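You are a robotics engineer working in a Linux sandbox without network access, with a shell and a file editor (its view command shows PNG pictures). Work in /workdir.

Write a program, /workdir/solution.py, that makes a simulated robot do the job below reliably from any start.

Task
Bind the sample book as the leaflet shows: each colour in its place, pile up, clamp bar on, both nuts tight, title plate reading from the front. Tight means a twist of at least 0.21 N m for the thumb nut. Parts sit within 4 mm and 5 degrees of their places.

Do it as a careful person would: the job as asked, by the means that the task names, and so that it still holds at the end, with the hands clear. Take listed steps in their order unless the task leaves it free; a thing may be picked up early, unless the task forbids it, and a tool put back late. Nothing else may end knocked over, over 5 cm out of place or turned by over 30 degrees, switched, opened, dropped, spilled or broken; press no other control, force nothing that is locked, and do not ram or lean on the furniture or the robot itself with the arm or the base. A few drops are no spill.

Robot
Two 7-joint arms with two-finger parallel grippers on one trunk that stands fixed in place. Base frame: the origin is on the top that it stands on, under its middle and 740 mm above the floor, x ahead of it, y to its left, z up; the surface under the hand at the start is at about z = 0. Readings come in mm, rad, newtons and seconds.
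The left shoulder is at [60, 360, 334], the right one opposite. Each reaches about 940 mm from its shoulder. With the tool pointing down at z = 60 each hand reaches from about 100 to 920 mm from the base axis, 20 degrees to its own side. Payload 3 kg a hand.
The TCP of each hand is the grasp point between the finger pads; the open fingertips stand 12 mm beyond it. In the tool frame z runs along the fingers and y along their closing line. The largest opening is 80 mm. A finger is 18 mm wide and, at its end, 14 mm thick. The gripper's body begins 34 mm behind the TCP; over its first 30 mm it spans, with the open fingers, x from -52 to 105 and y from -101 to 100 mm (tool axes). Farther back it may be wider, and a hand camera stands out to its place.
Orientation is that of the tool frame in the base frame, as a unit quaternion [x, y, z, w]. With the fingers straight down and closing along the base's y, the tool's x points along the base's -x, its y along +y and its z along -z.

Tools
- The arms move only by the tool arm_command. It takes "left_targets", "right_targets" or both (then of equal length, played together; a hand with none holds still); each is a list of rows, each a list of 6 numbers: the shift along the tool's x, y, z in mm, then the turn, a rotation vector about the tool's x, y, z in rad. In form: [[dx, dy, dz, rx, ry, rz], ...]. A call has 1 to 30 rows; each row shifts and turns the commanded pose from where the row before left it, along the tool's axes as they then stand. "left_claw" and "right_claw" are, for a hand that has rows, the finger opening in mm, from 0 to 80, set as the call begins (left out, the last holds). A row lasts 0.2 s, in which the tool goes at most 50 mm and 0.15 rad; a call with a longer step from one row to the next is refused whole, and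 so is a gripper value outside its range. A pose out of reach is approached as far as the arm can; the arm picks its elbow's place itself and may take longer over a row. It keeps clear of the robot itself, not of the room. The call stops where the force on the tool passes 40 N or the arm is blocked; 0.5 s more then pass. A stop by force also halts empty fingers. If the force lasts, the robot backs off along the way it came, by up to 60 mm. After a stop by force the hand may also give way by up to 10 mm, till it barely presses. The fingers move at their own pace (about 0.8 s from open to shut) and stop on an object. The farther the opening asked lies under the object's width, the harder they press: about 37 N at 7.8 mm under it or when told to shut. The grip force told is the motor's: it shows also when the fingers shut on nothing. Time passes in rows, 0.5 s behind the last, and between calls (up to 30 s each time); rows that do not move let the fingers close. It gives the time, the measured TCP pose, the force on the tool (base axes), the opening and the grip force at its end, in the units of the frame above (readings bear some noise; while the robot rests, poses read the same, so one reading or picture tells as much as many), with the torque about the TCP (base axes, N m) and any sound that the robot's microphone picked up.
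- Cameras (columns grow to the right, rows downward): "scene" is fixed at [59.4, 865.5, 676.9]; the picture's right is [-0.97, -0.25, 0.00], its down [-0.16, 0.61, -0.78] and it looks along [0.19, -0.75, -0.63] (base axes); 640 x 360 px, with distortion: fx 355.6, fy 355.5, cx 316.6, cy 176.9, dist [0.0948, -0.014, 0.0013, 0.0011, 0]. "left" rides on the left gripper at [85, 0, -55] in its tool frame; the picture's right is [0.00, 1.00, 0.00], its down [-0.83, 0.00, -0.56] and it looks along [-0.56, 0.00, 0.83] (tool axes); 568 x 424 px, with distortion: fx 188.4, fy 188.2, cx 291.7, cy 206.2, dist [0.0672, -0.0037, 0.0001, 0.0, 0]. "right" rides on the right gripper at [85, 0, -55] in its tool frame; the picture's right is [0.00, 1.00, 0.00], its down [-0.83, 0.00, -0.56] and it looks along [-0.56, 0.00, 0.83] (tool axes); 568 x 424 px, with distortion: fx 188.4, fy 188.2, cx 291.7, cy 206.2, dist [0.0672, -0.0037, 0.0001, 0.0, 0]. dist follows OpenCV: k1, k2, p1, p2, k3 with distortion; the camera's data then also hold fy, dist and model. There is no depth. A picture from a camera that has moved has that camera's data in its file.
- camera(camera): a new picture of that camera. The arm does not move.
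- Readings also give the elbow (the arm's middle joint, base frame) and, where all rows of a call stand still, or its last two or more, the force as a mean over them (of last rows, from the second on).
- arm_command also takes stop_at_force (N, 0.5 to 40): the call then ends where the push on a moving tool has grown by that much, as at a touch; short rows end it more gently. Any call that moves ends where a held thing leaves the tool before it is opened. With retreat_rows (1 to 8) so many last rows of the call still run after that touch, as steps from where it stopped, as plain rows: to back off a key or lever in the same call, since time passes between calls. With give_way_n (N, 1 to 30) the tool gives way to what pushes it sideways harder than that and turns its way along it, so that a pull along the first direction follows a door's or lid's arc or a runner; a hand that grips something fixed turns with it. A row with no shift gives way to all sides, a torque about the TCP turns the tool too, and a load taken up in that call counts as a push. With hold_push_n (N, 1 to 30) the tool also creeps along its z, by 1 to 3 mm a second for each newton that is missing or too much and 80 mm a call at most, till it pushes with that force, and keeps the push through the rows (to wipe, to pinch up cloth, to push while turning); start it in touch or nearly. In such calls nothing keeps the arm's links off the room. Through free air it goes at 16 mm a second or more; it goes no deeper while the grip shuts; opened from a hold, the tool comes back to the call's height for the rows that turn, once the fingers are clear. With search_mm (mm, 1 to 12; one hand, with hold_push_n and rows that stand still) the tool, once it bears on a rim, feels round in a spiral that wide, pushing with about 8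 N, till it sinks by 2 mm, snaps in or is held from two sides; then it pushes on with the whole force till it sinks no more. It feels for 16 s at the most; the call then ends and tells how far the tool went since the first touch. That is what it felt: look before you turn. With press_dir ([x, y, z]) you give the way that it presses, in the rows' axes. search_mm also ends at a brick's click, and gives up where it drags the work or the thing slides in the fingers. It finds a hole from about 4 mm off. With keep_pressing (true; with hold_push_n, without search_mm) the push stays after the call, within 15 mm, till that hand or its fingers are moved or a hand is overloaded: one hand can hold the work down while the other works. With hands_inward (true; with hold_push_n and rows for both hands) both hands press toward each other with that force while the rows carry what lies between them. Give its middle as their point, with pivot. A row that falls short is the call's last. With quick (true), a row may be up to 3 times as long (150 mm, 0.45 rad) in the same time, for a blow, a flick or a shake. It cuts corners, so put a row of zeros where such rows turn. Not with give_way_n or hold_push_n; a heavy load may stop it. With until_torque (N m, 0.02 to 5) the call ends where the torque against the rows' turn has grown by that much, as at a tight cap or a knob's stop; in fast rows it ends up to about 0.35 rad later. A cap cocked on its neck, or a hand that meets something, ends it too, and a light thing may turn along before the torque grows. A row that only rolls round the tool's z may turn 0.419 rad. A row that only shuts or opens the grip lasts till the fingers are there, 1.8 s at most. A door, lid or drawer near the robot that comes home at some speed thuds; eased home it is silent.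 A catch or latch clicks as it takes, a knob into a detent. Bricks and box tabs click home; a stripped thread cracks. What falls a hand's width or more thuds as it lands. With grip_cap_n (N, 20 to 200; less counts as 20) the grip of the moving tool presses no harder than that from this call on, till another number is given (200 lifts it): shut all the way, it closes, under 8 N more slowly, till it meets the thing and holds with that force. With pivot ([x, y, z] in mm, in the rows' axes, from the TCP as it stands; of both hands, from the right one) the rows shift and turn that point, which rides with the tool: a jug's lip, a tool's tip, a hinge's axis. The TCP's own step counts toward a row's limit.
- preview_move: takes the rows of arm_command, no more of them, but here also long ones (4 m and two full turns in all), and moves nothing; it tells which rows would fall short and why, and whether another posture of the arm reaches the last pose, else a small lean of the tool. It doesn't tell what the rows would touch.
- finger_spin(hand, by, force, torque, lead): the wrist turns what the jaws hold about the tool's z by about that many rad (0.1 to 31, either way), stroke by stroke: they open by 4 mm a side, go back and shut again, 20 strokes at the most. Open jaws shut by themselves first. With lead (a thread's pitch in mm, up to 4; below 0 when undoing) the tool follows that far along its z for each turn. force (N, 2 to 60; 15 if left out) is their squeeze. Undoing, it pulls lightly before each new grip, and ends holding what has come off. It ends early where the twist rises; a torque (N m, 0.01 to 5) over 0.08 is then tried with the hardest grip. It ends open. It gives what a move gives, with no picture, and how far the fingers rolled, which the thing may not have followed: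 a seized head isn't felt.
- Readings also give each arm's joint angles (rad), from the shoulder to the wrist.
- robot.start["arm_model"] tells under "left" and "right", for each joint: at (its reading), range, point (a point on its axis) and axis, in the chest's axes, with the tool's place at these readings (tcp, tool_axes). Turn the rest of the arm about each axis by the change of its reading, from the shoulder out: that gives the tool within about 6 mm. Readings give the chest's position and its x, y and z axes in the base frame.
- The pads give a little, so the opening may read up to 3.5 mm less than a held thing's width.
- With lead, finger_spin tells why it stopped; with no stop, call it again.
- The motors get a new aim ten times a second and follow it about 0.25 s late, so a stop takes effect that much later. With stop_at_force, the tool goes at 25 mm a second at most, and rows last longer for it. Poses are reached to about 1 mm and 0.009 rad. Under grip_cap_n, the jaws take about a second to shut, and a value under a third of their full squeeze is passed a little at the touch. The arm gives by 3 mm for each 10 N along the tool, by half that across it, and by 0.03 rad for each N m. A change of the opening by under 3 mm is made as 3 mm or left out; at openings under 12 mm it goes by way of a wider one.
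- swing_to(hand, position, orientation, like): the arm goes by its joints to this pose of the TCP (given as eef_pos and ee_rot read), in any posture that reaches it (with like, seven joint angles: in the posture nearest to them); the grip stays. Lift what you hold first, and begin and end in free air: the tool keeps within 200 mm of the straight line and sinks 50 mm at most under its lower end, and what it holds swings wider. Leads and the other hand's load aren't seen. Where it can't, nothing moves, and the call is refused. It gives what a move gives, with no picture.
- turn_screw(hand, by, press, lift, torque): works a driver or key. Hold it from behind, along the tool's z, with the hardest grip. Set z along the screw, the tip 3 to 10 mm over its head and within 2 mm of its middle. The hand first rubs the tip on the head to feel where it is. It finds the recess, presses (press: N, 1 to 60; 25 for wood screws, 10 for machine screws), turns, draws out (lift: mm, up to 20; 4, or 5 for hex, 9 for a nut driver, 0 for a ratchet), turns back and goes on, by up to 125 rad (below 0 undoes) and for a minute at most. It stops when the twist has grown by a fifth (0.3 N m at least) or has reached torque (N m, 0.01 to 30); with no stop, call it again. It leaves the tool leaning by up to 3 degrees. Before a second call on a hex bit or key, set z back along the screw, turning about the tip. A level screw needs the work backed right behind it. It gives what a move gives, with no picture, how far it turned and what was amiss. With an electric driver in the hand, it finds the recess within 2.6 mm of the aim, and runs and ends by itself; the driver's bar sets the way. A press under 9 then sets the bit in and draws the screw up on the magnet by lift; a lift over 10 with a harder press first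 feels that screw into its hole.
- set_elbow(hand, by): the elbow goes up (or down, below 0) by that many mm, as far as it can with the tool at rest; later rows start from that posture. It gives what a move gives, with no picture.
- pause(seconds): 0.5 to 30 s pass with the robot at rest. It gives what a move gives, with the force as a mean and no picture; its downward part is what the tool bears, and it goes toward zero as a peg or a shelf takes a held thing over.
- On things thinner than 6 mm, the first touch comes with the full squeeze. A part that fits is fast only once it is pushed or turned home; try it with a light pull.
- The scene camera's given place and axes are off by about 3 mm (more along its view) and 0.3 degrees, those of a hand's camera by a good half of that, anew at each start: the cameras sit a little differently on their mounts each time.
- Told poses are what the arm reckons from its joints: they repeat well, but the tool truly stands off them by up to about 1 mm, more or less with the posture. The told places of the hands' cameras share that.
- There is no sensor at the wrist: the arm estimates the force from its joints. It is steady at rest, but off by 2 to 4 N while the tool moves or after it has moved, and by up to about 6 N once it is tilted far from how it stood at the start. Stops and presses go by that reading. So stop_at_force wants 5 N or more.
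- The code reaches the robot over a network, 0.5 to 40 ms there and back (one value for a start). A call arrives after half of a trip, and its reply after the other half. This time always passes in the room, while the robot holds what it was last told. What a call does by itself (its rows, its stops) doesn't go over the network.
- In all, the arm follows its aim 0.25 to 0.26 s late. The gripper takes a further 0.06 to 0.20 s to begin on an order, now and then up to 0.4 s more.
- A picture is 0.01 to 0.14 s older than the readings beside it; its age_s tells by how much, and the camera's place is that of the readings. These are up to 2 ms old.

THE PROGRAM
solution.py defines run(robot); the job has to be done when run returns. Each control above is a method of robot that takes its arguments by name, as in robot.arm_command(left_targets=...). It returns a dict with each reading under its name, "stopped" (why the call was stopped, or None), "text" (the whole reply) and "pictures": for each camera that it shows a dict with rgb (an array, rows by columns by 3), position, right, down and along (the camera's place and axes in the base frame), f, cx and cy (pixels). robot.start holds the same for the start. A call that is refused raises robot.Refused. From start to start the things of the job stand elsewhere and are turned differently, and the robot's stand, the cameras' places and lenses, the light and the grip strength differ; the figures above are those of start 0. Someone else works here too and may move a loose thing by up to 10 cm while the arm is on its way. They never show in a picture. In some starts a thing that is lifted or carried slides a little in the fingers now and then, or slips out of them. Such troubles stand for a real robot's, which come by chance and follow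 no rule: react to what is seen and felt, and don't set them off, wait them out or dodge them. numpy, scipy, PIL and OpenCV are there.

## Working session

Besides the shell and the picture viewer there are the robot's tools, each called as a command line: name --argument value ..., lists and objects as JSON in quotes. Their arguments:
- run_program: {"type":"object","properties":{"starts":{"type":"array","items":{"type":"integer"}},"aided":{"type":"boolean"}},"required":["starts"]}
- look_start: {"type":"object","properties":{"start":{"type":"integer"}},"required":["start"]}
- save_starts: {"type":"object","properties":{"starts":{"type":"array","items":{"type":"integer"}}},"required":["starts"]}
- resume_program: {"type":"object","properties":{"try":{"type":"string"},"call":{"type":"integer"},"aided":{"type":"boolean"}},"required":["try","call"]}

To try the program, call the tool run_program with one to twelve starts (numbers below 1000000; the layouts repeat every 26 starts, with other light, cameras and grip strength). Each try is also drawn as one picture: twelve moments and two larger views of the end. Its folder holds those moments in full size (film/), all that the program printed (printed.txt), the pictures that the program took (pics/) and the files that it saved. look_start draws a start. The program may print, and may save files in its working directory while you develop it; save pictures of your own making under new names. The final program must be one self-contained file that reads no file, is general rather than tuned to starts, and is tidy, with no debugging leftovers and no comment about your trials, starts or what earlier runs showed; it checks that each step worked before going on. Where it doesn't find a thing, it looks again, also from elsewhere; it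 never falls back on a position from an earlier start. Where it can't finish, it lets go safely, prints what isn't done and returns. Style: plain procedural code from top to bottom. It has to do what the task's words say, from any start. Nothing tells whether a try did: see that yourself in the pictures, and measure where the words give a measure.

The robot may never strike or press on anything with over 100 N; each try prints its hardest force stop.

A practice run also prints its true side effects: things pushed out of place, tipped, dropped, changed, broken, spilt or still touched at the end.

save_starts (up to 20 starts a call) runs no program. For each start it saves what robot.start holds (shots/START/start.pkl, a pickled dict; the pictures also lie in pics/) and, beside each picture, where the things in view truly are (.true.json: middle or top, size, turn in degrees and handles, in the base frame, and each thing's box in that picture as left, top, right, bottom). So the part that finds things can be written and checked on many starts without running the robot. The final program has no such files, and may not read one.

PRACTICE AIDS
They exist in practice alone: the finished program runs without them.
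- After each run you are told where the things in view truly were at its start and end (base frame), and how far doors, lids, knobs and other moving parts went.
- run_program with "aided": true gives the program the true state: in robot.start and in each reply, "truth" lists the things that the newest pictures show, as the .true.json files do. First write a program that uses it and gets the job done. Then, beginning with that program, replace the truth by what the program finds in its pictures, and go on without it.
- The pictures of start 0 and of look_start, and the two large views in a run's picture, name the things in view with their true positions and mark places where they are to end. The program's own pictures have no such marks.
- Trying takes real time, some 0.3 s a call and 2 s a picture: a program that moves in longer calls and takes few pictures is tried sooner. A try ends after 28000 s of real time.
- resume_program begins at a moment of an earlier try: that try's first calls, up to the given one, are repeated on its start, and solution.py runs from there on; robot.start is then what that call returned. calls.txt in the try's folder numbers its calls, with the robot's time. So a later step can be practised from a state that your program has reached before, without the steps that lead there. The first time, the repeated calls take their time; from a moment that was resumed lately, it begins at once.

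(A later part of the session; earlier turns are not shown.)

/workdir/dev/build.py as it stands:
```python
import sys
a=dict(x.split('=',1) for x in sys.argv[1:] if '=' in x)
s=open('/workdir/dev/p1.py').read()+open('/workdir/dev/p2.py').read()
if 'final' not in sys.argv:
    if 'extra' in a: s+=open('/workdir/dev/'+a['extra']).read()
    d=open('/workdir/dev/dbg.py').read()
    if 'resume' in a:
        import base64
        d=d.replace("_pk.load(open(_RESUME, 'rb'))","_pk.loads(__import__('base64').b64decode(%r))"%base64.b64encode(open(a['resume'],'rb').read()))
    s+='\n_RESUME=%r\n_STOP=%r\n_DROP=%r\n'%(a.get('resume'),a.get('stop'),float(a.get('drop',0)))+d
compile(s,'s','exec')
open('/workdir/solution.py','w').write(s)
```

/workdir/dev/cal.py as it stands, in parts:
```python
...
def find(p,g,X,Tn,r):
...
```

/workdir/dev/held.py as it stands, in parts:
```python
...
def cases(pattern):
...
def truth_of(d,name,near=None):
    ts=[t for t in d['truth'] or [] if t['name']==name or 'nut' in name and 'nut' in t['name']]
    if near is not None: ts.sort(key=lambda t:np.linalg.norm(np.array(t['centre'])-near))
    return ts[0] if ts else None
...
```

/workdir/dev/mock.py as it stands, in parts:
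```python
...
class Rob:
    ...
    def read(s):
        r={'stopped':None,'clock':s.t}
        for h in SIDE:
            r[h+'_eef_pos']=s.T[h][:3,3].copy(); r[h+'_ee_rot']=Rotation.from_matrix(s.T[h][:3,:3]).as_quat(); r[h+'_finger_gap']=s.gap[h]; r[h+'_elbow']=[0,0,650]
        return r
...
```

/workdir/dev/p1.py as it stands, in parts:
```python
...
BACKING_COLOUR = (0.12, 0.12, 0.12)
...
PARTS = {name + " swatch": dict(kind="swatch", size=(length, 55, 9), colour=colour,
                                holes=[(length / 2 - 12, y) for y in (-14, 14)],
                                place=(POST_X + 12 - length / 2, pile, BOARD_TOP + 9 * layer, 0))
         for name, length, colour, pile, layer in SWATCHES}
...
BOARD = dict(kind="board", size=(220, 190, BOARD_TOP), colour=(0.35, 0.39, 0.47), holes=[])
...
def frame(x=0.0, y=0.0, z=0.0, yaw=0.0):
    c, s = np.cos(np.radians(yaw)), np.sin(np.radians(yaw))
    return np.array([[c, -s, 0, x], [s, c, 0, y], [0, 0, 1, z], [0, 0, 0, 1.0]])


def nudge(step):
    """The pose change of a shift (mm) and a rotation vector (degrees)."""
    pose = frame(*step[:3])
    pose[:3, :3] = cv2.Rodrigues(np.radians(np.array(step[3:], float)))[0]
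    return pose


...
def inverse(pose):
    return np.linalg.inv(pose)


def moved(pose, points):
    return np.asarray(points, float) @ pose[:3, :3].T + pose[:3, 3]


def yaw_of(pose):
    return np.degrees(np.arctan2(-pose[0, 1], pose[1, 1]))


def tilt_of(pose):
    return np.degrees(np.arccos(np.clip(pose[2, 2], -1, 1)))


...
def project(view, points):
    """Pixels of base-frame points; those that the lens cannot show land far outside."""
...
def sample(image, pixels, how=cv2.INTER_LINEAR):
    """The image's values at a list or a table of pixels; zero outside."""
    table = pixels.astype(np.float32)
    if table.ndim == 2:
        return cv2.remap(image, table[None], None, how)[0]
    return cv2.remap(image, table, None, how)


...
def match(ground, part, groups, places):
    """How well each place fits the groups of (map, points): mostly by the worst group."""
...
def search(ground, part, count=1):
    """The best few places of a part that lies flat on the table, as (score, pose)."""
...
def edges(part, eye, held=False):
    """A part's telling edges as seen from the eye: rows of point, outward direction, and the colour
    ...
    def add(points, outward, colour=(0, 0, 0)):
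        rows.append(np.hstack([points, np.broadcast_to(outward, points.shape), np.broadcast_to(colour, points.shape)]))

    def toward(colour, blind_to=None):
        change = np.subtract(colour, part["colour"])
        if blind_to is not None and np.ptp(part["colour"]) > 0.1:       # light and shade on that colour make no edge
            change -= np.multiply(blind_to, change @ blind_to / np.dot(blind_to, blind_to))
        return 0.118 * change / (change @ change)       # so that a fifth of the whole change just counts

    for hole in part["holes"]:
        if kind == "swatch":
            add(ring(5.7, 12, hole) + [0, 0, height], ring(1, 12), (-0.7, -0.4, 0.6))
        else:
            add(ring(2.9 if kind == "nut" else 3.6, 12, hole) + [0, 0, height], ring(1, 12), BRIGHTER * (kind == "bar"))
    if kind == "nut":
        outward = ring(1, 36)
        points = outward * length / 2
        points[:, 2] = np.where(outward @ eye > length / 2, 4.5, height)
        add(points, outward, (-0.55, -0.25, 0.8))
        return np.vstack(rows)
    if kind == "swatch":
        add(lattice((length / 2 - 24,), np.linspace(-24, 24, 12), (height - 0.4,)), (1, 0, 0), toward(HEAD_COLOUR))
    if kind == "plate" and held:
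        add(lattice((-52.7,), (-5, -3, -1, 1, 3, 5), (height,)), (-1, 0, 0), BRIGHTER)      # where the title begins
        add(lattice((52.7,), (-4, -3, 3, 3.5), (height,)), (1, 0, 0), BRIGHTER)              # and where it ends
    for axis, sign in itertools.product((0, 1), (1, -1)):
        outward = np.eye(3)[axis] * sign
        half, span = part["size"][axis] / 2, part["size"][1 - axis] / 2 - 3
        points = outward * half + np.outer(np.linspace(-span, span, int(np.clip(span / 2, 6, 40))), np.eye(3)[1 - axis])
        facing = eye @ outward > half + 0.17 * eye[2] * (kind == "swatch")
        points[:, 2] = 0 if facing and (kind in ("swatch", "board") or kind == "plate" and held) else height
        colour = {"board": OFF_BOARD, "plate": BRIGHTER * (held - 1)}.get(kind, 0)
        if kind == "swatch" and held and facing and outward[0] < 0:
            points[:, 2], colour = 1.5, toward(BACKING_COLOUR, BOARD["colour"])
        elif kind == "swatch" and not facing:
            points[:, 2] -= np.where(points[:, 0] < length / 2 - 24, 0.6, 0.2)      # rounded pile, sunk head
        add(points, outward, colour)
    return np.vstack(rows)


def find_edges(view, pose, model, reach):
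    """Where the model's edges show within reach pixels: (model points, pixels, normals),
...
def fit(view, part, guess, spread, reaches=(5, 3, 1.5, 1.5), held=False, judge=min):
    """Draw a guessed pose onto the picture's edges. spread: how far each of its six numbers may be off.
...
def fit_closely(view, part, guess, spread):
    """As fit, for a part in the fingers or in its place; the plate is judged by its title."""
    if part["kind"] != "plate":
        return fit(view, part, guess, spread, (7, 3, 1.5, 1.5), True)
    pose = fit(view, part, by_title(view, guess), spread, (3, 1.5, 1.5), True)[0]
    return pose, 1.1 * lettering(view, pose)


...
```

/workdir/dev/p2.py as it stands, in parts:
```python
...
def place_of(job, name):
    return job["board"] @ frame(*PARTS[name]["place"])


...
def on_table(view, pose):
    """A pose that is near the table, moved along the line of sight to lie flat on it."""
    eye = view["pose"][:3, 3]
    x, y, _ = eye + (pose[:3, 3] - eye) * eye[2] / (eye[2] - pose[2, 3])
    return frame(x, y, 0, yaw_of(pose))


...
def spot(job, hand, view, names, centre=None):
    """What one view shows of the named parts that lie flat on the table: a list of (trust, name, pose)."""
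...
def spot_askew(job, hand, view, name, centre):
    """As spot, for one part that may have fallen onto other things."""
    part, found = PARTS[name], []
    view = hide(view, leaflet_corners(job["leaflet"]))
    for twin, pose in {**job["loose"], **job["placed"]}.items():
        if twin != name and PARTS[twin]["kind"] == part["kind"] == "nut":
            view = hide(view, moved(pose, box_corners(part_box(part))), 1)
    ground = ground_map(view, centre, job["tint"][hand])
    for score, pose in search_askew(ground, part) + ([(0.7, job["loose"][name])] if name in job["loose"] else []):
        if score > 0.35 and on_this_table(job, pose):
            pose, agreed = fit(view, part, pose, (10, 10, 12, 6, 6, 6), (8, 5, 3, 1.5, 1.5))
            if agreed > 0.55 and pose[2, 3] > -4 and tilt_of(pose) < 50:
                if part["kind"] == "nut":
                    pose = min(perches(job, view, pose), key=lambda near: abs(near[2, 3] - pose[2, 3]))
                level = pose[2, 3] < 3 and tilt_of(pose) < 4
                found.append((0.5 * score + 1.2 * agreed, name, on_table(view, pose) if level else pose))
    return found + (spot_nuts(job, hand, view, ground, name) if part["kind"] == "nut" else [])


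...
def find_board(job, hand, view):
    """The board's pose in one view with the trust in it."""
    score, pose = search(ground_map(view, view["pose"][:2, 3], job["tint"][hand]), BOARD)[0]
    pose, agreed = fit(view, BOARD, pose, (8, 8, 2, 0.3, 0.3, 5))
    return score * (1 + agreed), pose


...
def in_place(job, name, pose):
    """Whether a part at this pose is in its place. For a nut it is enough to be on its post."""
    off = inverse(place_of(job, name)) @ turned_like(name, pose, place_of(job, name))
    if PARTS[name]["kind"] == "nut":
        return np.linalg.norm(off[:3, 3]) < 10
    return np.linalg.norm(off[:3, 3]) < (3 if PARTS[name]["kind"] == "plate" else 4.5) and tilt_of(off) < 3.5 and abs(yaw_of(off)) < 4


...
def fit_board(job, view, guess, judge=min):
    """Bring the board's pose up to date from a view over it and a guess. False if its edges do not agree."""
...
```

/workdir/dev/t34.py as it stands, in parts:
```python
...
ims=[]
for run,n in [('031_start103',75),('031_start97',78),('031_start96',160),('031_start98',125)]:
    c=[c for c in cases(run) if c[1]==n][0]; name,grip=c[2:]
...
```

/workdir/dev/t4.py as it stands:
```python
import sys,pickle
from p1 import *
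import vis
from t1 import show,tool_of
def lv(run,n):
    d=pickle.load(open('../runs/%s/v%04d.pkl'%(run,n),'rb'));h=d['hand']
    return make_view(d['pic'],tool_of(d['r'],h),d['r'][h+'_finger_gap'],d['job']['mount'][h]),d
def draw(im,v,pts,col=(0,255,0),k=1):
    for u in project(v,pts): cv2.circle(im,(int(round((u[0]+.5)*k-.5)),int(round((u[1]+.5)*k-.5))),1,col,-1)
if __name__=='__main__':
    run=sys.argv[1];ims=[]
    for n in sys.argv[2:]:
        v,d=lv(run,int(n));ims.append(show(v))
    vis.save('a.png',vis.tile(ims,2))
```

```bash
cd /workdir/dev; python3 - <<'E'
import re
A=open('/tmp/h0.txt').read().split('\n');B=open('/tmp/h1.txt').read().split('\n')
def rel(l):
    m=re.search(r'rel \[\s*(\S+)\s+(\S+)\s*\]',l); return float(m.group(1)) if m else None
for a,b in zip(A,B):
    x,y=rel(a),rel(b)
    if (x is None)!=(y is None) or x is not None and (abs(x)>1.9 or abs(y)>1.9 or abs(x-y)>0.6): print(a[:170]); print('   ',b[b.find('fit'):][:120])
print(len(A))
E
```

```text
82 125 blue s g  -0   -0   0 nom [0.5 0.9 2.9] fit [-0.5  1.   0.8] board [1.1 0.8 0.2] rel [-1.6  0.2] tilt 0.5 
    fit [ 0.3  0.2 -1.2] board [1.1 0.8 0.2] rel [-0.8 -0.6] tilt 2.3 
83 275 purple g  36  180 -15 nom [-0.3 -0.6 -0.9] fit [-0.4 -0.6  0.2] board [ 1.7 -0.3  0.2] rel [-2.  -0.3] tilt 0.9 
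    fit [-0.4 -0.6  0.2] board [ 1.7 -0.3  0.2] rel [-2.  -0.3] tilt 0.9 
87 87 brown  g -34   -0  -0 nom [ 0.5 -0.1 -0.2] fit [2.1 0.5 0.1] board [-0.   0.5  0.2] rel [ 2.1 -0.1] tilt 1.1 
    fit [1.8 0.5 0.2] board [-0.   0.5  0.2] rel [ 1.8 -0. ] tilt 0.7 
88 188 red sw g   0   -0  -0 nom [-1.9  0.5  0.1] fit [-3.3  1.3  0.3] board [-1.5  1.7  0. ] rel [-1.7 -0.4] tilt 0.3 
    fit [-0.7  1.3 -0.1] board [-1.5  1.7  0. ] rel [ 0.9 -0.4] tilt 0.7 
89 104 grey s g -35    0  -0 nom [ 0.8 -0.4 -0.2] fit [ 2.1  0.3 -1.4] board [-0.3  0.7  0.3] rel [ 2.4 -0.4] tilt 0.3 
    fit [ 2.1  0.3 -1.4] board [-0.3  0.7  0.3] rel [ 2.4 -0.4] tilt 0.3 
90 379 green  g  -0   -0   0 nom [ 1.1 -0.1  0. ] fit [0.9 0.2 1. ] board [ 1.1 -0.1 -0.1] rel [-0.2  0.3] tilt 1.5 
    fit [ 2.3  0.3 -0.9] board [ 1.1 -0.1 -0.1] rel [1.2 0.4] tilt 0.4 
92 78 brown  g -51   -0   0 nom [-0.2  0.3 -0.4] fit [ 1.  -0.2  0.3] board [-0.9 -0.2  0.2] rel [ 1.8 -0. ] tilt 0.4 
    fit [ 0.  -0.3  0.2] board [-0.9 -0.2  0.2] rel [ 0.9 -0.1] tilt 0.3 
02 75 brown  g -52   -0   0 nom [-0.5  0.2 -0.4] fit [1.6 0.9 0.7] board [-0.4  0.8  0.5] rel [2.  0.1] tilt 0.9 
    fit [0.9 0.8 0.3] board [-0.4  0.8  0.5] rel [ 1.3 -0.1] tilt 0.3 
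02 166 red sw g  14 -180  -8 nom [-0.8 -0.9  0.4] fit [-0.7 -0.2  1.1] board [-2.8  0.2  0.5] rel [ 2.1 -0.4] tilt 0.1 
    fit [-0.7 -0.2  1.1] board [-2.8  0.2  0.5] rel [ 2.1 -0.4] tilt 0.1 
02 247 purple g  18 -180  -8 nom [-1.1  0.2  7.6] fit [0.1 0.3 0.3] board [-2.4  0.6  0.3] rel [ 2.4 -0.3] tilt 20.8 
    fit [0.1 0.3 0.3] board [-2.4  0.6  0.3] rel [ 2.4 -0.3] tilt 20.8 
03 75 brown  g  -0    0   0 nom [-4.1  0.4  5.4] fit [-4.9  0.4  0.7] board [-0.9  0.2  0.1] rel [-3.9  0.1] tilt 0.8 
    fit [-4.9  0.4  0.7] board [-0.9  0.2  0.1] rel [-3.9  0.1] tilt 0.8 
03 152 brown  g  -1    0  -0 nom [-0.6  0.3  1.6] fit [-4.9 -0.2  1.2] board [-0.9  0.2 -0.1] rel [-4.  -0.4] tilt 2.1 
    fit [-4.9 -0.2  1.2] board [-0.9  0.2 -0.1] rel [-4.  -0.4] tilt 2.1 
03 178 brown  g   0    0  -0 nom [-3.5  0.6  0. ] fit [-4.7  0.1  0.8] board [-1.   0.3 -0.1] rel [-3.7 -0.2] tilt 0.2 
    fit [-4.7  0.1  0.8] board [-1.   0.3 -0.1] rel [-3.7 -0.2] tilt 0.2 
95 113 grey s g -69    0  -0 nom [ 0.5 -1.   0.2] fit [ 3.2 -0.1  1.7] board [ 0.  -0.1  0.1] rel [3.2 0. ] tilt 1.6 
    fit [ 3.2 -0.1  1.7] board [ 0.  -0.1  0.1] rel [3.2 0. ] tilt 1.6 
96 127 blue s g   0    0   0 nom [-0.6 -0.5 -0. ] fit [-1.5 -0.7  0.5] board [ 0.1 -0.3  0.1] rel [-1.5 -0.3] tilt 0.1 
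    fit [ 1.  -0.7  0.1] board [ 0.1 -0.3  0.1] rel [ 0.9 -0.4] tilt 0.4 
96 160 red sw g  -0   -0   0 nom [-0.3 -0.4  0.2] fit [-2.7 -0.3  1. ] board [ 0.1 -0.4 -0.2] rel [-2.8  0.1] tilt 0.4 
    fit [ 0.4 -0.4  0.6] board [ 0.1 -0.4 -0.2] rel [0.3 0. ] tilt 0.6 
96 312 green  g   0   -0   0 nom [-1.   0.1  0.2] fit [-1.1 -1.   0.6] board [ 0.4 -0.9  0.7] rel [-1.6 -0.1] tilt 0.3 
    fit [-0.4 -1.   0.5] board [ 0.4 -0.9  0.7] rel [-0.8 -0.1] tilt 0.3 
96 335 yellow g   0    0   0 nom [ 0.8 -0.9  5.4] fit [ 0.1 -0.7  1.6] board [ 0.4 -0.7  0.1] rel [-0.2 -0. ] tilt 0.8 
    fit [-0.9 -1.1  1. ] board [ 0.4 -0.7  0.1] rel [-1.2 -0.4] tilt 1.8 
97 78 brown  g   0    0   0 nom [-3.1 -0.4 -0.5] fit [-4.3 -0.7  0.4] board [ 0.1 -0.5  0.1] rel [-4.4 -0.2] tilt 0.4 
    fit [-4.3 -0.7  0.4] board [ 0.1 -0.5  0.1] rel [-4.4 -0.2] tilt 0.4 
97 145 grey s g   0   -0  -0 nom [ 0.9  0.9 -0.3] fit [-1.1  0.3  0.4] board [ 0.9 -0.2  0.4] rel [-2.   0.6] tilt 1.0 
    fit [-1.1  0.3  0.4] board [ 0.9 -0.2  0.4] rel [-2.   0.6] tilt 1.0 
98 125 blue s g   0   -0  -0 nom [-0.3  0.6  0.3] fit [-2.8 -0.1  1. ] board [-0.   0.1  0.1] rel [-2.8 -0.2] tilt 0.2 
    fit [ 0.3 -0.1  0.5] board [-0.   0.1  0.1] rel [ 0.3 -0.2] tilt 0.5 
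99 367 green  g   0   -0   0 nom [-0.5 -0.5  5.5] fit [-0.4 -0.5  0.4] board [-0.9  0.3  0.3] rel [ 0.5 -0.8] tilt 0.6 
    fit [-1.6 -0.5  0.7] board [-0.9  0.3  0.3] rel [-0.7 -0.8] tilt 1.1 
259
```

```bash
cd /workdir/dev; cat > t35.py <<'E'
from held import *
for run,n in [('031_start103',75),('031_start103',152),('031_start97',78),('031_start95',113)]:
    c=[c for c in cases(run) if c[1]==n][0]; name,grip=c[2:]
    v,d=lv(run,n);part=PARTS[name];t=truth_of(d,name)
    print(run,n)
    for slide in (0,4,-4):
        guess=v['tool']@nudge([slide,0,0,0,0,0])@inverse(grip)
        pose,ag=fit_closely(v,part,guess,(4, 1.5, 3, 0.5, 4, 1.5))
        m=edges(part,moved(inverse(pose),v['pose'][:3,3]),True)
        f,good,vis_=find_edges(v,pose,m,1.5); tail=m[:,0]<-part['size'][0]/2+.1
        print('  ',slide,np.round(moved(pose,[0,0,4.5])-t['centre'],1),round(ag,2),'tail',good[tail].sum(),vis_[tail].sum(),tail.sum(),'ends',(np.abs(m[:,3])>.6).sum(), np.round(m[tail][0,6:],2))
    pts=moved(frame(*t['centre'],yaw_of(pose))@frame(z=-4.5),[(-part['size'][0]/2-k*.5,5,1.5) for k in range(-8,14)])
    print(np.round(sample(v['rgb'],project(v,pts))).astype(int).T)
E
OMP_NUM_THREADS=1 python3 t35.py
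```

```text
031_start103 75
   0 [-4.6  1.6  3.2] 0.38 tail 11 12 12 ends 48 [0. 0. 0.]
   4 [-7.6  0.8  1.4] 0.62 tail 12 12 12 ends 48 [0. 0. 0.]
   -4 [0.7 1.4 2.4] 0.19 tail 3 12 12 ends 48 [0. 0. 0.]
[[38 39 40 41 42 46 48 49 47 36 30 33 32 31 31 30 27 23 21 18 28 36]
 [25 25 26 27 28 30 31 32 32 27 29 36 36 35 35 33 30 26 23 20 32 41]
 [16 17 17 17 18 19 20 21 23 24 35 47 48 47 47 44 40 34 31 30 44 54]]
031_start103 152
   0 [-1.7  0.3  2. ] 0.42 tail 12 12 12 ends 48 [0. 0. 0.]
   4 [-4.9 -0.2  1.2] 0.56 tail 11 12 12 ends 48 [0. 0. 0.]
   -4 [5.  0.2 1.7] 0.17 tail 0 12 12 ends 48 [-0.39 -0.02  0.31]
[[38 38 40 40 41 43 46 49 49 42 23 12  9  9 21 30 31 25 20 23 26 28]
 [25 25 26 25 26 28 30 32 32 29 18 13 11 11 24 34 35 29 23 26 29 31]
 [16 16 17 16 17 18 20 21 22 22 18 17 16 17 34 46 48 41 33 36 38 41]]
031_start97 78
   0 [-4.3 -0.7  0.4] 0.9 tail 11 12 12 ends 48 [0. 0. 0.]
   4 [-5.8 -0.5  0.8] 0.69 tail 12 12 12 ends 48 [0. 0. 0.]
   -4 [-1.4 -0.8  0.2] 0.9 tail 12 12 12 ends 48 [0. 0. 0.]
[[31 31 32 33 37 41 43 38 30 44 53 52 52 52 51 50 47 44 40 47 57 54]
 [21 22 22 23 26 29 31 28 27 47 59 60 60 59 58 56 54 49 45 54 66 62]
 [14 13 14 15 18 19 21 20 26 57 75 76 76 75 73 70 66 61 58 70 84 80]]
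031_start95 113
   0 [ 2.3 -0.6  0.5] 0.72 tail 11 12 12 ends 48 [-0.1 -0.1 -0.1]
   4 [-3.8 -0.1  1.5] 0.0 tail 0 12 12 ends 48 [-0.1 -0.1 -0.1]
   -4 [ 2.3 -0.6  0.4] 0.75 tail 11 12 12 ends 48 [-0.1 -0.1 -0.1]
[[47 43 37 32 30 30 29 30 31 33 34 35 35 36 36 36 37 37 38 38 37 36]
 [46 41 35 30 30 30 30 30 33 36 38 38 38 38 39 39 39 39 39 39 38 38]
 [51 47 41 36 35 35 37 39 43 47 50 51 52 53 53 53 54 53 53 53 53 53]]
```

```bash
cd /workdir/dev; grep -n "see brown" ../runs/03[01]_*/log.txt | cut -c1-170 | head -40
```

```text
../runs/030_start81/log.txt:24:  see brown swatch True [416.8 127.7 0.0 y0.2 t0.0] truth (417.00,129.00,5.00) -90.00 0
../runs/030_start82/log.txt:24:  see brown swatch True [415.9 146.0 0.0 y2.9 t0.0] truth (415.00,146.00,5.00) -87.00 0
../runs/030_start83/log.txt:24:  see brown swatch True [403.3 204.0 0.0 y-4.9 t0.0] truth (403.00,205.00,5.00) -95.00 0
../runs/030_start84/log.txt:24:  see brown swatch True [396.0 239.6 0.0 y-2.5 t0.0] truth (398.00,240.00,5.00) -92.00 0
../runs/030_start85/log.txt:24:  see brown swatch True [416.8 141.9 0.0 y11.0 t0.0] truth (416.00,141.00,5.00) -79.00 0
../runs/030_start86/log.txt:24:  see brown swatch True [350.7 341.4 0.0 y-5.7 t0.0] truth (350.00,342.00,5.00) -96.00 0
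../runs/030_start87/log.txt:24:  see brown swatch True [403.6 248.4 0.0 y-10.6 t0.0] truth (403.00,248.00,5.00) -100.00 0
../runs/030_start87/log.txt:27:  see brown swatch True [376.7 233.3 0.0 y-7.8 t0.0] truth (378.00,233.00,5.00) -97.00 0
../runs/030_start87/log.txt:30:  see brown swatch True [378.2 232.8 0.0 y-7.8 t0.0] truth (378.00,233.00,5.00) -97.00 0
../runs/030_start88/log.txt:24:  see brown swatch True [424.5 131.6 0.0 y4.0 t0.0] truth (426.00,131.00,5.00) -86.00 0
../runs/030_start88/log.txt:33:   see brown swatch True [378.8 445.7 0.0 y90.2 t0.0] truth (380.00,446.00,5.00) 0.00 0
../runs/030_start88/log.txt:41:  see brown swatch True [378.1 445.2 0.0 y90.2 t0.0] truth (380.00,446.00,5.00) 0.00 0
../runs/030_start89/log.txt:24:  see brown swatch True [351.2 194.5 0.0 y-6.9 t0.0] truth (353.00,194.00,5.00) -97.00 0
../runs/030_start90/log.txt:24:  see brown swatch True [403.0 92.0 0.0 y-10.5 t0.0] truth (402.00,92.00,5.00) -100.00 0
../runs/030_start90/log.txt:31:   see brown swatch True [595.8 245.1 0.0 y-88.2 t0.0] truth (595.00,246.00,5.00) -178.00 0
../runs/030_start90/log.txt:39:  see brown swatch True [595.8 246.7 0.0 y-88.2 t0.0] truth (595.00,246.00,5.00) -178.00 0
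../runs/030_start91/log.txt:24:  see brown swatch True [395.1 62.0 0.0 y1.3 t0.0] truth (395.00,62.00,5.00) -88.00 0
../runs/030_start92/log.txt:24:  see brown swatch True [429.0 34.2 0.0 y0.9 t0.0] truth (429.00,35.00,5.00) -89.00 0
../runs/030_start92/log.txt:78:   see brown swatch True [431.8 33.3 0.0 y-0.3 t0.0] truth (433.00,34.00,5.00) -90.00 0
../runs/030_start92/log.txt:86:  see brown swatch True [432.3 33.2 0.0 y-0.2 t0.0] truth (433.00,34.00,5.00) -90.00 0
../runs/031_start100/log.txt:24:  see brown swatch True [422.7 246.4 0.0 y3.0 t0.0] truth (427.00,247.00,5.00) -87.00 0
../runs/031_start101/log.txt:24:  see brown swatch True [375.2 248.6 0.0 y-168.5 t0.0] truth (375.00,249.00,5.00) 101.00 0
../runs/031_start102/log.txt:24:  see brown swatch True [433.0 229.5 0.0 y-2.3 t0.0] truth (433.00,229.00,5.00) -92.00 0
../runs/031_start103/log.txt:24:  see brown swatch True [396.6 407.0 0.0 y3.3 t0.0] truth (400.00,407.00,5.00) -87.00 0
../runs/031_start103/log.txt:50:   see brown swatch True [366.9 144.5 48.7 y5.7 t29.8] truth (366.00,144.00,53.00) -87.00 28
../runs/031_start103/log.txt:56:  see brown swatch True [367.7 144.3 50.0 y5.0 t30.9] truth (366.00,144.00,53.00) -87.00 28
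../runs/031_start103/log.txt:65:   see brown swatch True [387.8 377.3 0.0 y-0.4 t0.0] truth (390.00,377.00,5.00) -90.00 0
../runs/031_start103/log.txt:73:  see brown swatch True [386.2 377.2 0.0 y-0.4 t0.0] truth (390.00,377.00,5.00) -90.00 0
../runs/031_start108/log.txt:24:  see brown swatch True [415.8 146.4 0.0 y2.9 t0.0] truth (415.00,146.00,5.00) -87.00 0
../runs/031_start93/log.txt:24:  see brown swatch True [331.4 282.6 0.0 y7.1 t0.0] truth (331.00,282.00,5.00) -83.00 0
../runs/031_start94/log.txt:24:  see brown swatch True [430.6 258.8 0.0 y1.9 t0.0] truth (432.00,259.00,5.00) -88.00 0
../runs/031_start95/log.txt:24:  see brown swatch True [393.8 231.4 0.0 y-6.2 t0.0] truth (395.00,232.00,5.00) -96.00 0
../runs/031_start96/log.txt:24:  see brown swatch True [397.3 343.8 0.0 y4.5 t0.0] truth (399.00,345.00,5.00) -85.00 0
../runs/031_start97/log.txt:24:  see brown swatch True [368.2 53.6 0.0 y-0.8 t0.0] truth (371.00,54.00,5.00) -91.00 0
../runs/031_start97/log.txt:47:   see brown swatch True [315.0 49.0 0.0 y0.9 t0.0] truth (315.00,50.00,5.00) -89.00 0
../runs/031_start97/log.txt:55:  see brown swatch True [315.3 49.0 0.0 y0.8 t0.0] truth (315.00,50.00,5.00) -89.00 0
../runs/031_start98/log.txt:24:  see brown swatch True [380.3 147.8 0.0 y4.0 t0.0] truth (382.00,148.00,5.00) -86.00 0
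../runs/031_start99/log.txt:24:  see brown swatch True [384.8 346.8 0.0 y-5.9 t0.0] truth (385.00,347.00,5.00) -96.00 0
```

```bash
cd /workdir/dev; cat > seen.py <<'E'
from held import *
import multiprocessing as mp
def cs(pattern):
    out=[]
    for run in sorted(glob.glob('../runs/'+pattern)):
        L=open(run+'/log.txt').read().split('\n')
        for i,l in enumerate(L):
            m=re.match(r' *see (\w+ swatch) True',l); p=re.match(r' *pic (\d+)',L[i-1])
            if m and p and L[i-2].strip().startswith('reach_for'): out.append((run.split('/')[-1],int(p.group(1)),m.group(1)))
    return out
def one(c):
    run,n,name=c; v,d=lv(run,n); t=truth_of(d,name)
    if t is None or t['centre'][2]>7: return
    r=spot(d['job'],d['hand'],v,[name],np.array(t['centre'][:2],float))
    if not r: return c,None
    p=r[0][2]; return c,np.round((p[:3,3]-t['centre'])@p[:3,:3],1)[:2],r[0][0],moved(inverse(p),v['pose'][:3,3])
if __name__=='__main__':
    with mp.Pool(2) as P: R=[r for r in P.map(one,cs('03[01]_*')) if r]
    pickle.dump(R,open(sys.argv[1],'wb'))
    E=np.array([r[1] for r in R if r[1] is not None]); print(len(R),len(E),E.mean(0),E.std(0),np.mean([r[2] for r in R if r[1] is not None]),min(r[2] for r in R if r[1] is not None))
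    for r in R:
        if r[1] is None or abs(r[1][0])>2.2: print(r[0],r[1],np.round(r[3]) if r[1] is not None else '')
E
OMP_NUM_THREADS=1 python3 seen.py /tmp/s0.pkl
```

```text
290 271 [-0.27343173  0.02214022] [0.79330387 0.87576463] 1.5809741876302976 1.0614639153847327
('030_start82', 165, 'orange swatch') None 
('030_start82', 271, 'green swatch') None 
('030_start82', 293, 'green swatch') None 
('030_start82', 315, 'green swatch') None 
('030_start82', 337, 'green swatch') None 
('030_start82', 359, 'green swatch') None 
('030_start82', 381, 'green swatch') None 
('030_start82', 403, 'green swatch') None 
('030_start82', 425, 'green swatch') None 
('030_start82', 447, 'green swatch') None 
('030_start82', 469, 'green swatch') None 
('030_start82', 491, 'green swatch') None 
('030_start82', 513, 'green swatch') None 
('030_start82', 535, 'green swatch') None 
('030_start82', 557, 'green swatch') None 
('030_start82', 579, 'green swatch') None 
('030_start85', 91, 'grey swatch') [-3.2  1.1] [-84.   3. 139.]
('030_start88', 128, 'grey swatch') [-2.4 -0.3] [-87.  -0. 140.]
('030_start88', 179, 'red swatch') [-2.9  0.6] [-82.   2. 140.]
('031_start101', 66, 'brown swatch') None 
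('031_start96', 88, 'grey swatch') None 
('031_start97', 218, 'orange swatch') None 
```

```bash
cd /workdir/dev; python3 - <<'E'
s=open('seen.py').read()
s=s.replace("""    if not r: return c,None
""","""    if not r or r[0][0]<=1.55:
        r0=r; r=sorted(r+spot_askew(d['job'],d['hand'],v,name,np.array(t['centre'][:2],float)),key=lambda f:-f[0])
        c=c+(round(r0[0][0],2) if r0 else None, np.round((r0[0][2][:3,3]-t['centre'])@r0[0][2][:3,:3],1)[:2] if r0 else None)
    if not r: return c,None
""").replace("L[i-2].strip().startswith('reach_for')","L[i-2].strip().startswith('reach_for') and not ('82' in run and 'green' in l)")
open('seen.py','w').write(s)
E
time OMP_NUM_THREADS=1 python3 seen.py /tmp/s0.pkl
```

```text
275 275 [-0.43418182  0.04909091] [1.03751222 0.6630159 ] 1.6206159356734604 1.2141019238366022
('030_start83', 92, 'grey swatch', 1.27, array([ 0.1, -2.6])) [-5.5 -0.4] [-75.   2. 141.]
('030_start84', 263, 'green swatch', 1.49, array([-1. ,  0.3])) [-2.7  0.3] [-83.  -2. 139.]
('030_start85', 146, 'red swatch', 1.45, array([-1.1,  1.2])) [-3.2  1.3] [-82.   3. 136.]
('030_start88', 128, 'grey swatch') [-2.4 -0.3] [-87.  -0. 140.]
('030_start88', 179, 'red swatch') [-2.9  0.6] [-82.   2. 140.]
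('030_start89', 179, 'orange swatch', 1.12, array([-0.4,  0.2])) [-3.1  0.2] [-79.   0. 135.]
('031_start100', 66, 'brown swatch', 1.17, array([ 0.5, -0.3])) [-4.3 -0.3] [-133.   -1.  140.]
('031_start101', 91, 'grey swatch', 1.5, array([-0.7,  0.2])) [-2.8 -0.3] [-83.  -0. 142.]
('031_start103', 166, 'brown swatch', 1.37, array([-1.6,  0.6])) [-2.8  0.2] [-82.   1. 139.]
('031_start108', 203, 'orange swatch', 1.11, array([-1. ,  2.3])) [-5.7  0.4] [-87.  -2. 128.]
('031_start93', 116, 'blue swatch', 1.45, array([-0.8, -0.2])) [-2.7 -0.2] [-86.   0. 140.]
('031_start94', 150, 'red swatch', 1.16, array([-2.2, -0.9])) [-3.9  0.1] [-85.  -1. 143.]
('031_start94', 198, 'beige swatch', 1.3, array([-0.6, -1.1])) [-4.4 -0.4] [-79.  -5. 136.]
('031_start97', 68, 'brown swatch', 1.54, array([-0.1, -0.4])) [-2.8 -0.4] [-84.  -3. 142.]
real	2m42.229s
user	5m1.092s
sys	0m4.742s
```

```bash
cd /workdir/dev; python3 - <<'E'
s=open('p2.py').read()
old="""                level = pose[2, 3] < 3 and tilt_of(pose) < 4
                found.append((0.5 * score + 1.2 * agreed, name, on_table(view, pose) if level else pose))
"""
new="""                if pose[2, 3] < 3 and tilt_of(pose) < 4:
                    pose = on_table(view, fit(view, part, on_table(view, pose), (5, 5, 0.5, 0.2, 0.2, 5))[0])
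                found.append((0.5 * score + 1.2 * agreed, name, pose))
"""
assert old in s
open('p2.py','w').write(s.replace(old,new))
s=open('p1.py').read()
old="""            points[:, 2] -= np.where(points[:, 0] < length / 2 - 24, 0.6, 0.2)      # rounded pile, sunk head
"""
new=old+"""            if held and outward[0] < 0 and np.ptp(part["colour"]) > 0.1:
                colour = toward(BACKING_COLOUR, BOARD["colour"])
"""
assert old in s
open('p1.py','w').write(s.replace(old,new))
E
time OMP_NUM_THREADS=1 python3 seen.py /tmp/s1.pkl;  OMP_NUM_THREADS=1 python3 held.py '03[01]_*' brown
```

```text
275 275 [-0.32763636  0.05163636] [0.93211385 0.66695172] 1.6206159356734604 1.2141019238366022
('030_start83', 92, 'grey swatch', 1.27, array([ 0.1, -2.6])) [-5.5 -0.4] [-75.   2. 141.]
('030_start88', 128, 'grey swatch') [-2.4 -0.3] [-87.  -0. 140.]
('030_start88', 179, 'red swatch') [-2.9  0.6] [-82.   2. 140.]
('031_start100', 66, 'brown swatch', 1.17, array([ 0.5, -0.3])) [-3.5 -0.3] [-133.   -1.  140.]
('031_start108', 203, 'orange swatch', 1.11, array([-1. ,  2.3])) [-5.7  0.4] [-87.  -2. 128.]
('031_start94', 198, 'beige swatch', 1.3, array([-0.6, -1.1])) [-4.4 -0.4] [-79.  -5. 136.]
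81 77 brown  g -34    0   0 nom [-0.5 -0.5  0.1] fit [ 0.8 -0.4  0.9] board [-0.2 -0.6  0.2] rel [1.1 0.3] tilt 0.1 
82 75 brown  g -34   -0   0 nom [ 1.4 -0.3  0.3] fit [1.2 0.4 0.9] board [0.4 0.6 0.3] rel [ 0.8 -0.2] tilt 0.5 
83 77 brown  g   0   -0   0 nom [ 0.6 -0.9  0.1] fit [-0.4 -0.9  0.6] board [-0.2 -0.8  0.2] rel [-0.1 -0.1] tilt 0.1 
84 77 brown  g -18   -0  -0 nom [-0.8  0.2  0.3] fit [-0.   0.5  0.8] board [-0.6 -0.1  0.2] rel [0.6 0.6] tilt 0.3 
85 75 brown  g -52    0   0 nom [ 0.8  0.5 -0. ] fit [ 0.8  1.  -0.1] board [0.3 0.8 0. ] rel [0.6 0.2] tilt 0.3 
86 75 brown  g   0   -0   8 nom [0.7 1.5 0.1] fit [0.4 0.  1. ] board [ 0.2 -0.5  0.4] rel [0.3 0.6] tilt 0.7 
87 87 brown  g -34   -0  -0 nom [ 0.5 -0.1 -0.2] fit [1.8 0.5 0.2] board [-0.   0.5  0.2] rel [ 1.8 -0. ] tilt 0.7 
88 77 brown  g -17  180  30 nom [-1.6  1.3 -0.1] fit [-1.7  0.9  1.5] board [-1.   1.7  0.2] rel [-0.7 -0.7] tilt 0.4 
88 103 brown  g   0   -0  -0 nom [-0.8  0.2 -0.1] fit [-1.4  1.4  0.3] board [-1.7  2.  -0. ] rel [ 0.3 -0.6] tilt 0.5 
89 77 brown  g -17    0  -0 nom [-1.8  0.4 -0.4] fit [0.6 0.9 0.3] board [0.  0.6 0.4] rel [0.6 0.4] tilt 0.1 
030_start90 75 brown swatch NONE
90 98 brown  g  -0   -0  -0 nom [-0.8 -0.7 -0.5] fit [ 0.6 -0.3  0.1] board [0.9 0.2 0.3] rel [-0.2 -0.5] tilt 0.6 
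91 77 brown  g  -1   -0  -0 nom [ 0.5  0.4 -0.2] fit [ 0.   0.  -0.1] board [ 0.4 -0.3  0.2] rel [-0.4  0.3] tilt 0.2 
92 78 brown  g -51   -0   0 nom [-0.2  0.3 -0.4] fit [ 0.  -0.3  0.2] board [-0.9 -0.2  0.2] rel [ 0.9 -0.1] tilt 0.3 
92 140 brown  g -52   -0  -0 nom [-0.4 -0.5  0.4] fit [ 0.3 -0.8  0.8] board [-0.6 -0.5  0.1] rel [ 0.8 -0.3] tilt 0.4 
00 75 brown  g -52   -0   0 nom [-4.2  0.1  0.3] fit [ 0.9 -0.2  0.4] board [-0.1 -0.2  0.1] rel [0.9 0.1] tilt 0.6 
01 75 brown  g  -0   -0  -0 nom [-0.1 -0.4 -0.4] fit [-1.  -0.6  0.6] board [-0.8  0.   0.3] rel [-0.2 -0.6] tilt 0.3 
02 75 brown  g -52   -0   0 nom [-0.5  0.2 -0.4] fit [0.9 0.8 0.3] board [-0.4  0.8  0.5] rel [ 1.3 -0.1] tilt 0.3 
03 75 brown  g  -0    0   0 nom [-4.1  0.4  5.4] fit [-1.8  0.4  0.2] board [-0.9  0.2  0.1] rel [-0.9  0.2] tilt 1.4 
031_start103 152 brown swatch NONE
03 178 brown  g   0    0  -0 nom [-3.5  0.6  0. ] fit [-1.2  0.1  0.2] board [-1.   0.3 -0.1] rel [-0.2 -0.2] tilt 0.5 
08 75 brown  g -35   -0  -0 nom [ 0.6  0.4 -0.1] fit [0.1 1.2 0.1] board [-0.   0.7 -0.3] rel [0.2 0.5] tilt 0.6 
93 77 brown  g  -1   -0   8 nom [0.3 0.  0.2] fit [-0.4  1.5  0.6] board [-0.5  1.   0.1] rel [0.2 0.5] tilt 0.7 
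94 76 brown  g  -1    0   0 nom [-0.9 -0.2 -0.6] fit [-1.3 -0.3 -0.1] board [-1.  -0.1 -0.2] rel [-0.4 -0.1] tilt 0.4 
95 76 brown  g   0    0  -0 nom [-1.4 -1.1 -0.2] fit [-0.4 -1.   0.5] board [-0.2 -0.6  0.2] rel [-0.3 -0.4] tilt 0.3 
96 75 brown  g -17   -0  -0 nom [-2.4 -0.7  0.1] fit [ 1.  -0.8  0.3] board [ 0.4 -0.8  0.1] rel [ 0.7 -0.1] tilt 0.5 
97 78 brown  g   0    0   0 nom [-3.1 -0.4 -0.5] fit [-1.  -0.8  0.1] board [ 0.1 -0.5  0.1] rel [-1.1 -0.3] tilt 0.5 
97 115 brown  g  -0   -0  -0 nom [ 0.7  0.3 -0.6] fit [-0.2 -0.6  0.1] board [-0.  -0.5  0.1] rel [-0.1 -0.1] tilt 0.2 
98 78 brown  g  -1   -0  -0 nom [-1.8  0.  -0.4] fit [-0.5 -0.3 -0.2] board [-0.1 -0.3 -0. ] rel [-0.5 -0.1] tilt 0.7 
99 76 brown  g   0   -0   0 nom [-0.5  0.5  0.4] fit [-1.  -0.2  1.2] board [-0.7  0.3  0.4] rel [-0.3 -0.4] tilt 0.3 
[[-0.83  0.06  0.09]
 [-0.11  0.08  0.42]
 [-0.3   0.13  0.16]
 [ 0.19 -0.05  0.26]
 [-0.53 -0.07 -0.07]] [[1.5  0.58 1.07]
 [0.94 0.73 0.41]
 [0.56 0.7  0.18]
 [0.69 0.36 0.37]
 [1.48 0.68 1.09]]
real	3m42.019s
user	6m51.101s
sys	0m5.145s
```

```bash
cd /workdir/dev; python3 - <<'E'
s=open('p1.py').read()
a=s.index("    def toward(colour, blind_to=None):"); b=s.index("    for hole in part[\"holes\"]:\n        if kind == \"swatch\":")
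s=s[:a]+'''    def toward(colour, hue_only=False):
        change, behind = np.subtract(colour, part["colour"]), np.array(BOARD["colour"])
        change -= hue_only * behind * (change @ behind) / (behind @ behind)     # light and shade on the board make no edge
        return 0.118 * change / (change @ change)                               # a fifth of the whole change just counts

'''+s[b:]
a=s.index("        if kind == \"swatch\" and held and facing and outward[0] < 0:"); b=s.index("        add(points, outward, colour)\n    return np.vstack(rows)\n\n\ndef find_edges")
s=s[:a]+'''        if kind == "swatch":
            tail, coloured = held and outward[0] < 0, np.ptp(part["colour"]) > 0.1
            rounded = np.where(points[:, 0] < length / 2 - 24, 0.6, 0.2)        # the pile's edge, and the sunk head
            points[:, 2] += 1.5 * tail if facing else -rounded
            if tail and (facing or coloured):
                colour = toward(BACKING_COLOUR, coloured)
'''+s[b:]
open('p1.py','w').write(s)
E
cat > sitst.py <<'E'
from held import *
import multiprocessing as mp
def cs(pattern):
    out=[]
    for run in sorted(glob.glob('../runs/'+pattern)):
        L=open(run+'/log.txt').read().split('\n'); n=None
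        for i,l in enumerate(L):
            p=re.match(r' *pic (\d+)',l)
            if p: n=int(p.group(1))
            m=re.match(r' *sits \w+ (\w+ swatch) -> True',l)
            if m: out.append((run.split('/')[-1],n,m.group(1),float(re.search(r'\],(\S+)\) off',L[i-1]).group(1))))
    return out
def one(c):
    run,n,name,old=c; v,d=lv(run,n); job=dict(d['job'])
    if not fit_board(job,v,job['board']):
        f=find_board(job,d['hand'],v)[1]; any(fit_board(job,v,g) for g in (f,f@frame(-8),f@frame(8)))
    pose,ag=fit_closely(v,PARTS[name],place_of(job,name),(3,3,1,1,1,2))
    return c,ag,in_place(job,name,pose)
if __name__=='__main__':
    with mp.Pool(2) as P: R=P.map(one,cs('03[01]_*'))
    print(len(R),np.mean([r[0][3] for r in R]),np.mean([r[1] for r in R]))
    for r in R:
        if r[1]<0.65 or not r[2]: print(r)
E
OMP_NUM_THREADS=1 python3 sitst.py;  OMP_NUM_THREADS=1 python3 held.py '03[01]_*' swatch | tail -10
```

```text
226 0.7904424778761061 0.8037707130627484
(('030_start81', 330, 'green swatch', 0.62), 0.625, np.True_)
(('030_start81', 386, 'black swatch', 0.62), 0.625, np.True_)
(('030_start82', 235, 'beige swatch', 0.88), 0.625, np.True_)
(('030_start83', 261, 'beige swatch', 0.88), 0.6458333333333334, np.True_)
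(('030_start83', 290, 'purple swatch', 0.58), 0.6041666666666666, np.True_)
(('030_start83', 316, 'green swatch', 0.62), 0.625, np.True_)
(('030_start83', 363, 'black swatch', 0.56), 0.5625, np.True_)
(('030_start84', 113, 'grey swatch', 0.58), 0.5833333333333334, np.True_)
(('030_start84', 337, 'black swatch', 0.65), 0.6458333333333334, np.True_)
(('030_start85', 86, 'brown swatch', 0.58), 0.6458333333333334, np.True_)
(('030_start85', 285, 'green swatch', 0.58), 0.5833333333333334, np.True_)
(('030_start85', 333, 'black swatch', 0.56), 0.5625, np.True_)
(('030_start87', 394, 'black swatch', 0.62), 0.625, np.True_)
(('030_start88', 306, 'green swatch', 0.6), 0.6041666666666666, np.True_)
(('030_start89', 124, 'grey swatch', 0.58), 0.5833333333333334, np.True_)
(('030_start89', 228, 'beige swatch', 0.85), 0.6041666666666666, np.True_)
(('030_start89', 280, 'purple swatch', 0.62), 0.625, np.True_)
(('030_start89', 308, 'green swatch', 0.62), 0.625, np.True_)
(('030_start89', 358, 'black swatch', 0.56), 0.5625, np.True_)
(('030_start90', 483, 'black swatch', 0.65), 0.6458333333333334, np.True_)
(('030_start91', 367, 'black swatch', 0.65), 0.6458333333333334, np.True_)
(('030_start92', 403, 'black swatch', 0.65), 0.6458333333333334, np.True_)
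(('031_start100', 284, 'green swatch', 0.62), 0.625, np.True_)
(('031_start100', 356, 'black swatch', 0.62), 0.625, np.True_)
(('031_start102', 344, 'black swatch', 0.62), 0.625, np.True_)
(('031_start103', 247, 'grey swatch', 0.65), 0.6458333333333334, np.True_)
(('031_start103', 401, 'purple swatch', 0.6), 0.6041666666666666, np.True_)
(('031_start103', 425, 'green swatch', 0.58), 0.5833333333333334, np.True_)
(('031_start103', 489, 'black swatch', 0.65), 0.6458333333333334, np.True_)
(('031_start93', 302, 'green swatch', 0.58), 0.5833333333333334, np.True_)
(('031_start93', 367, 'black swatch', 0.6), 0.6041666666666666, np.True_)
(('031_start95', 388, 'black swatch', 0.56), 0.5625, np.True_)
(('031_start96', 298, 'purple swatch', 0.67), 0.5833333333333334, np.True_)
(('031_start96', 323, 'green swatch', 0.6), 0.625, np.True_)
(('031_start97', 285, 'beige swatch', 0.69), 0.5833333333333334, np.True_)
(('031_start97', 497, 'black swatch', 0.56), 0.5625, np.True_)
(('031_start98', 273, 'green swatch', 0.58), 0.5833333333333334, np.True_)
(('031_start98', 322, 'black swatch', 0.62), 0.625, np.True_)
(('031_start99', 92, 'brown swatch', 0.62), 0.6458333333333334, np.True_)
(('031_start99', 259, 'beige swatch', 0.91), 0.6458333333333334, np.True_)
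(('031_start99', 437, 'black swatch', 0.65), 0.6458333333333334, np.True_)
99 427 black  g   0    0  -0 nom [ 0.2 -0.4 -0.8] fit [ 0.5 -0.5 -0. ] board [-1.1  0.2  0.5] rel [ 1.6 -0.6] tilt 1.0 
[[-0.4   0.01  0.29]
 [ 0.08 -0.07  0.41]
 [-0.24  0.01  0.19]
 [ 0.32 -0.08  0.22]
 [-0.16 -0.    0.1 ]] [[1.05 0.56 1.31]
 [0.8  0.67 0.64]
 [0.73 0.6  0.2 ]
 [0.76 0.41 0.62]
 [1.13 0.72 1.32]]
```

```bash
cd /workdir; python3 dev/build.py; cp dev/p1.py dev/p1_034.bak; cp dev/p2.py dev/p2_034.bak
```

```text
(no output)
```

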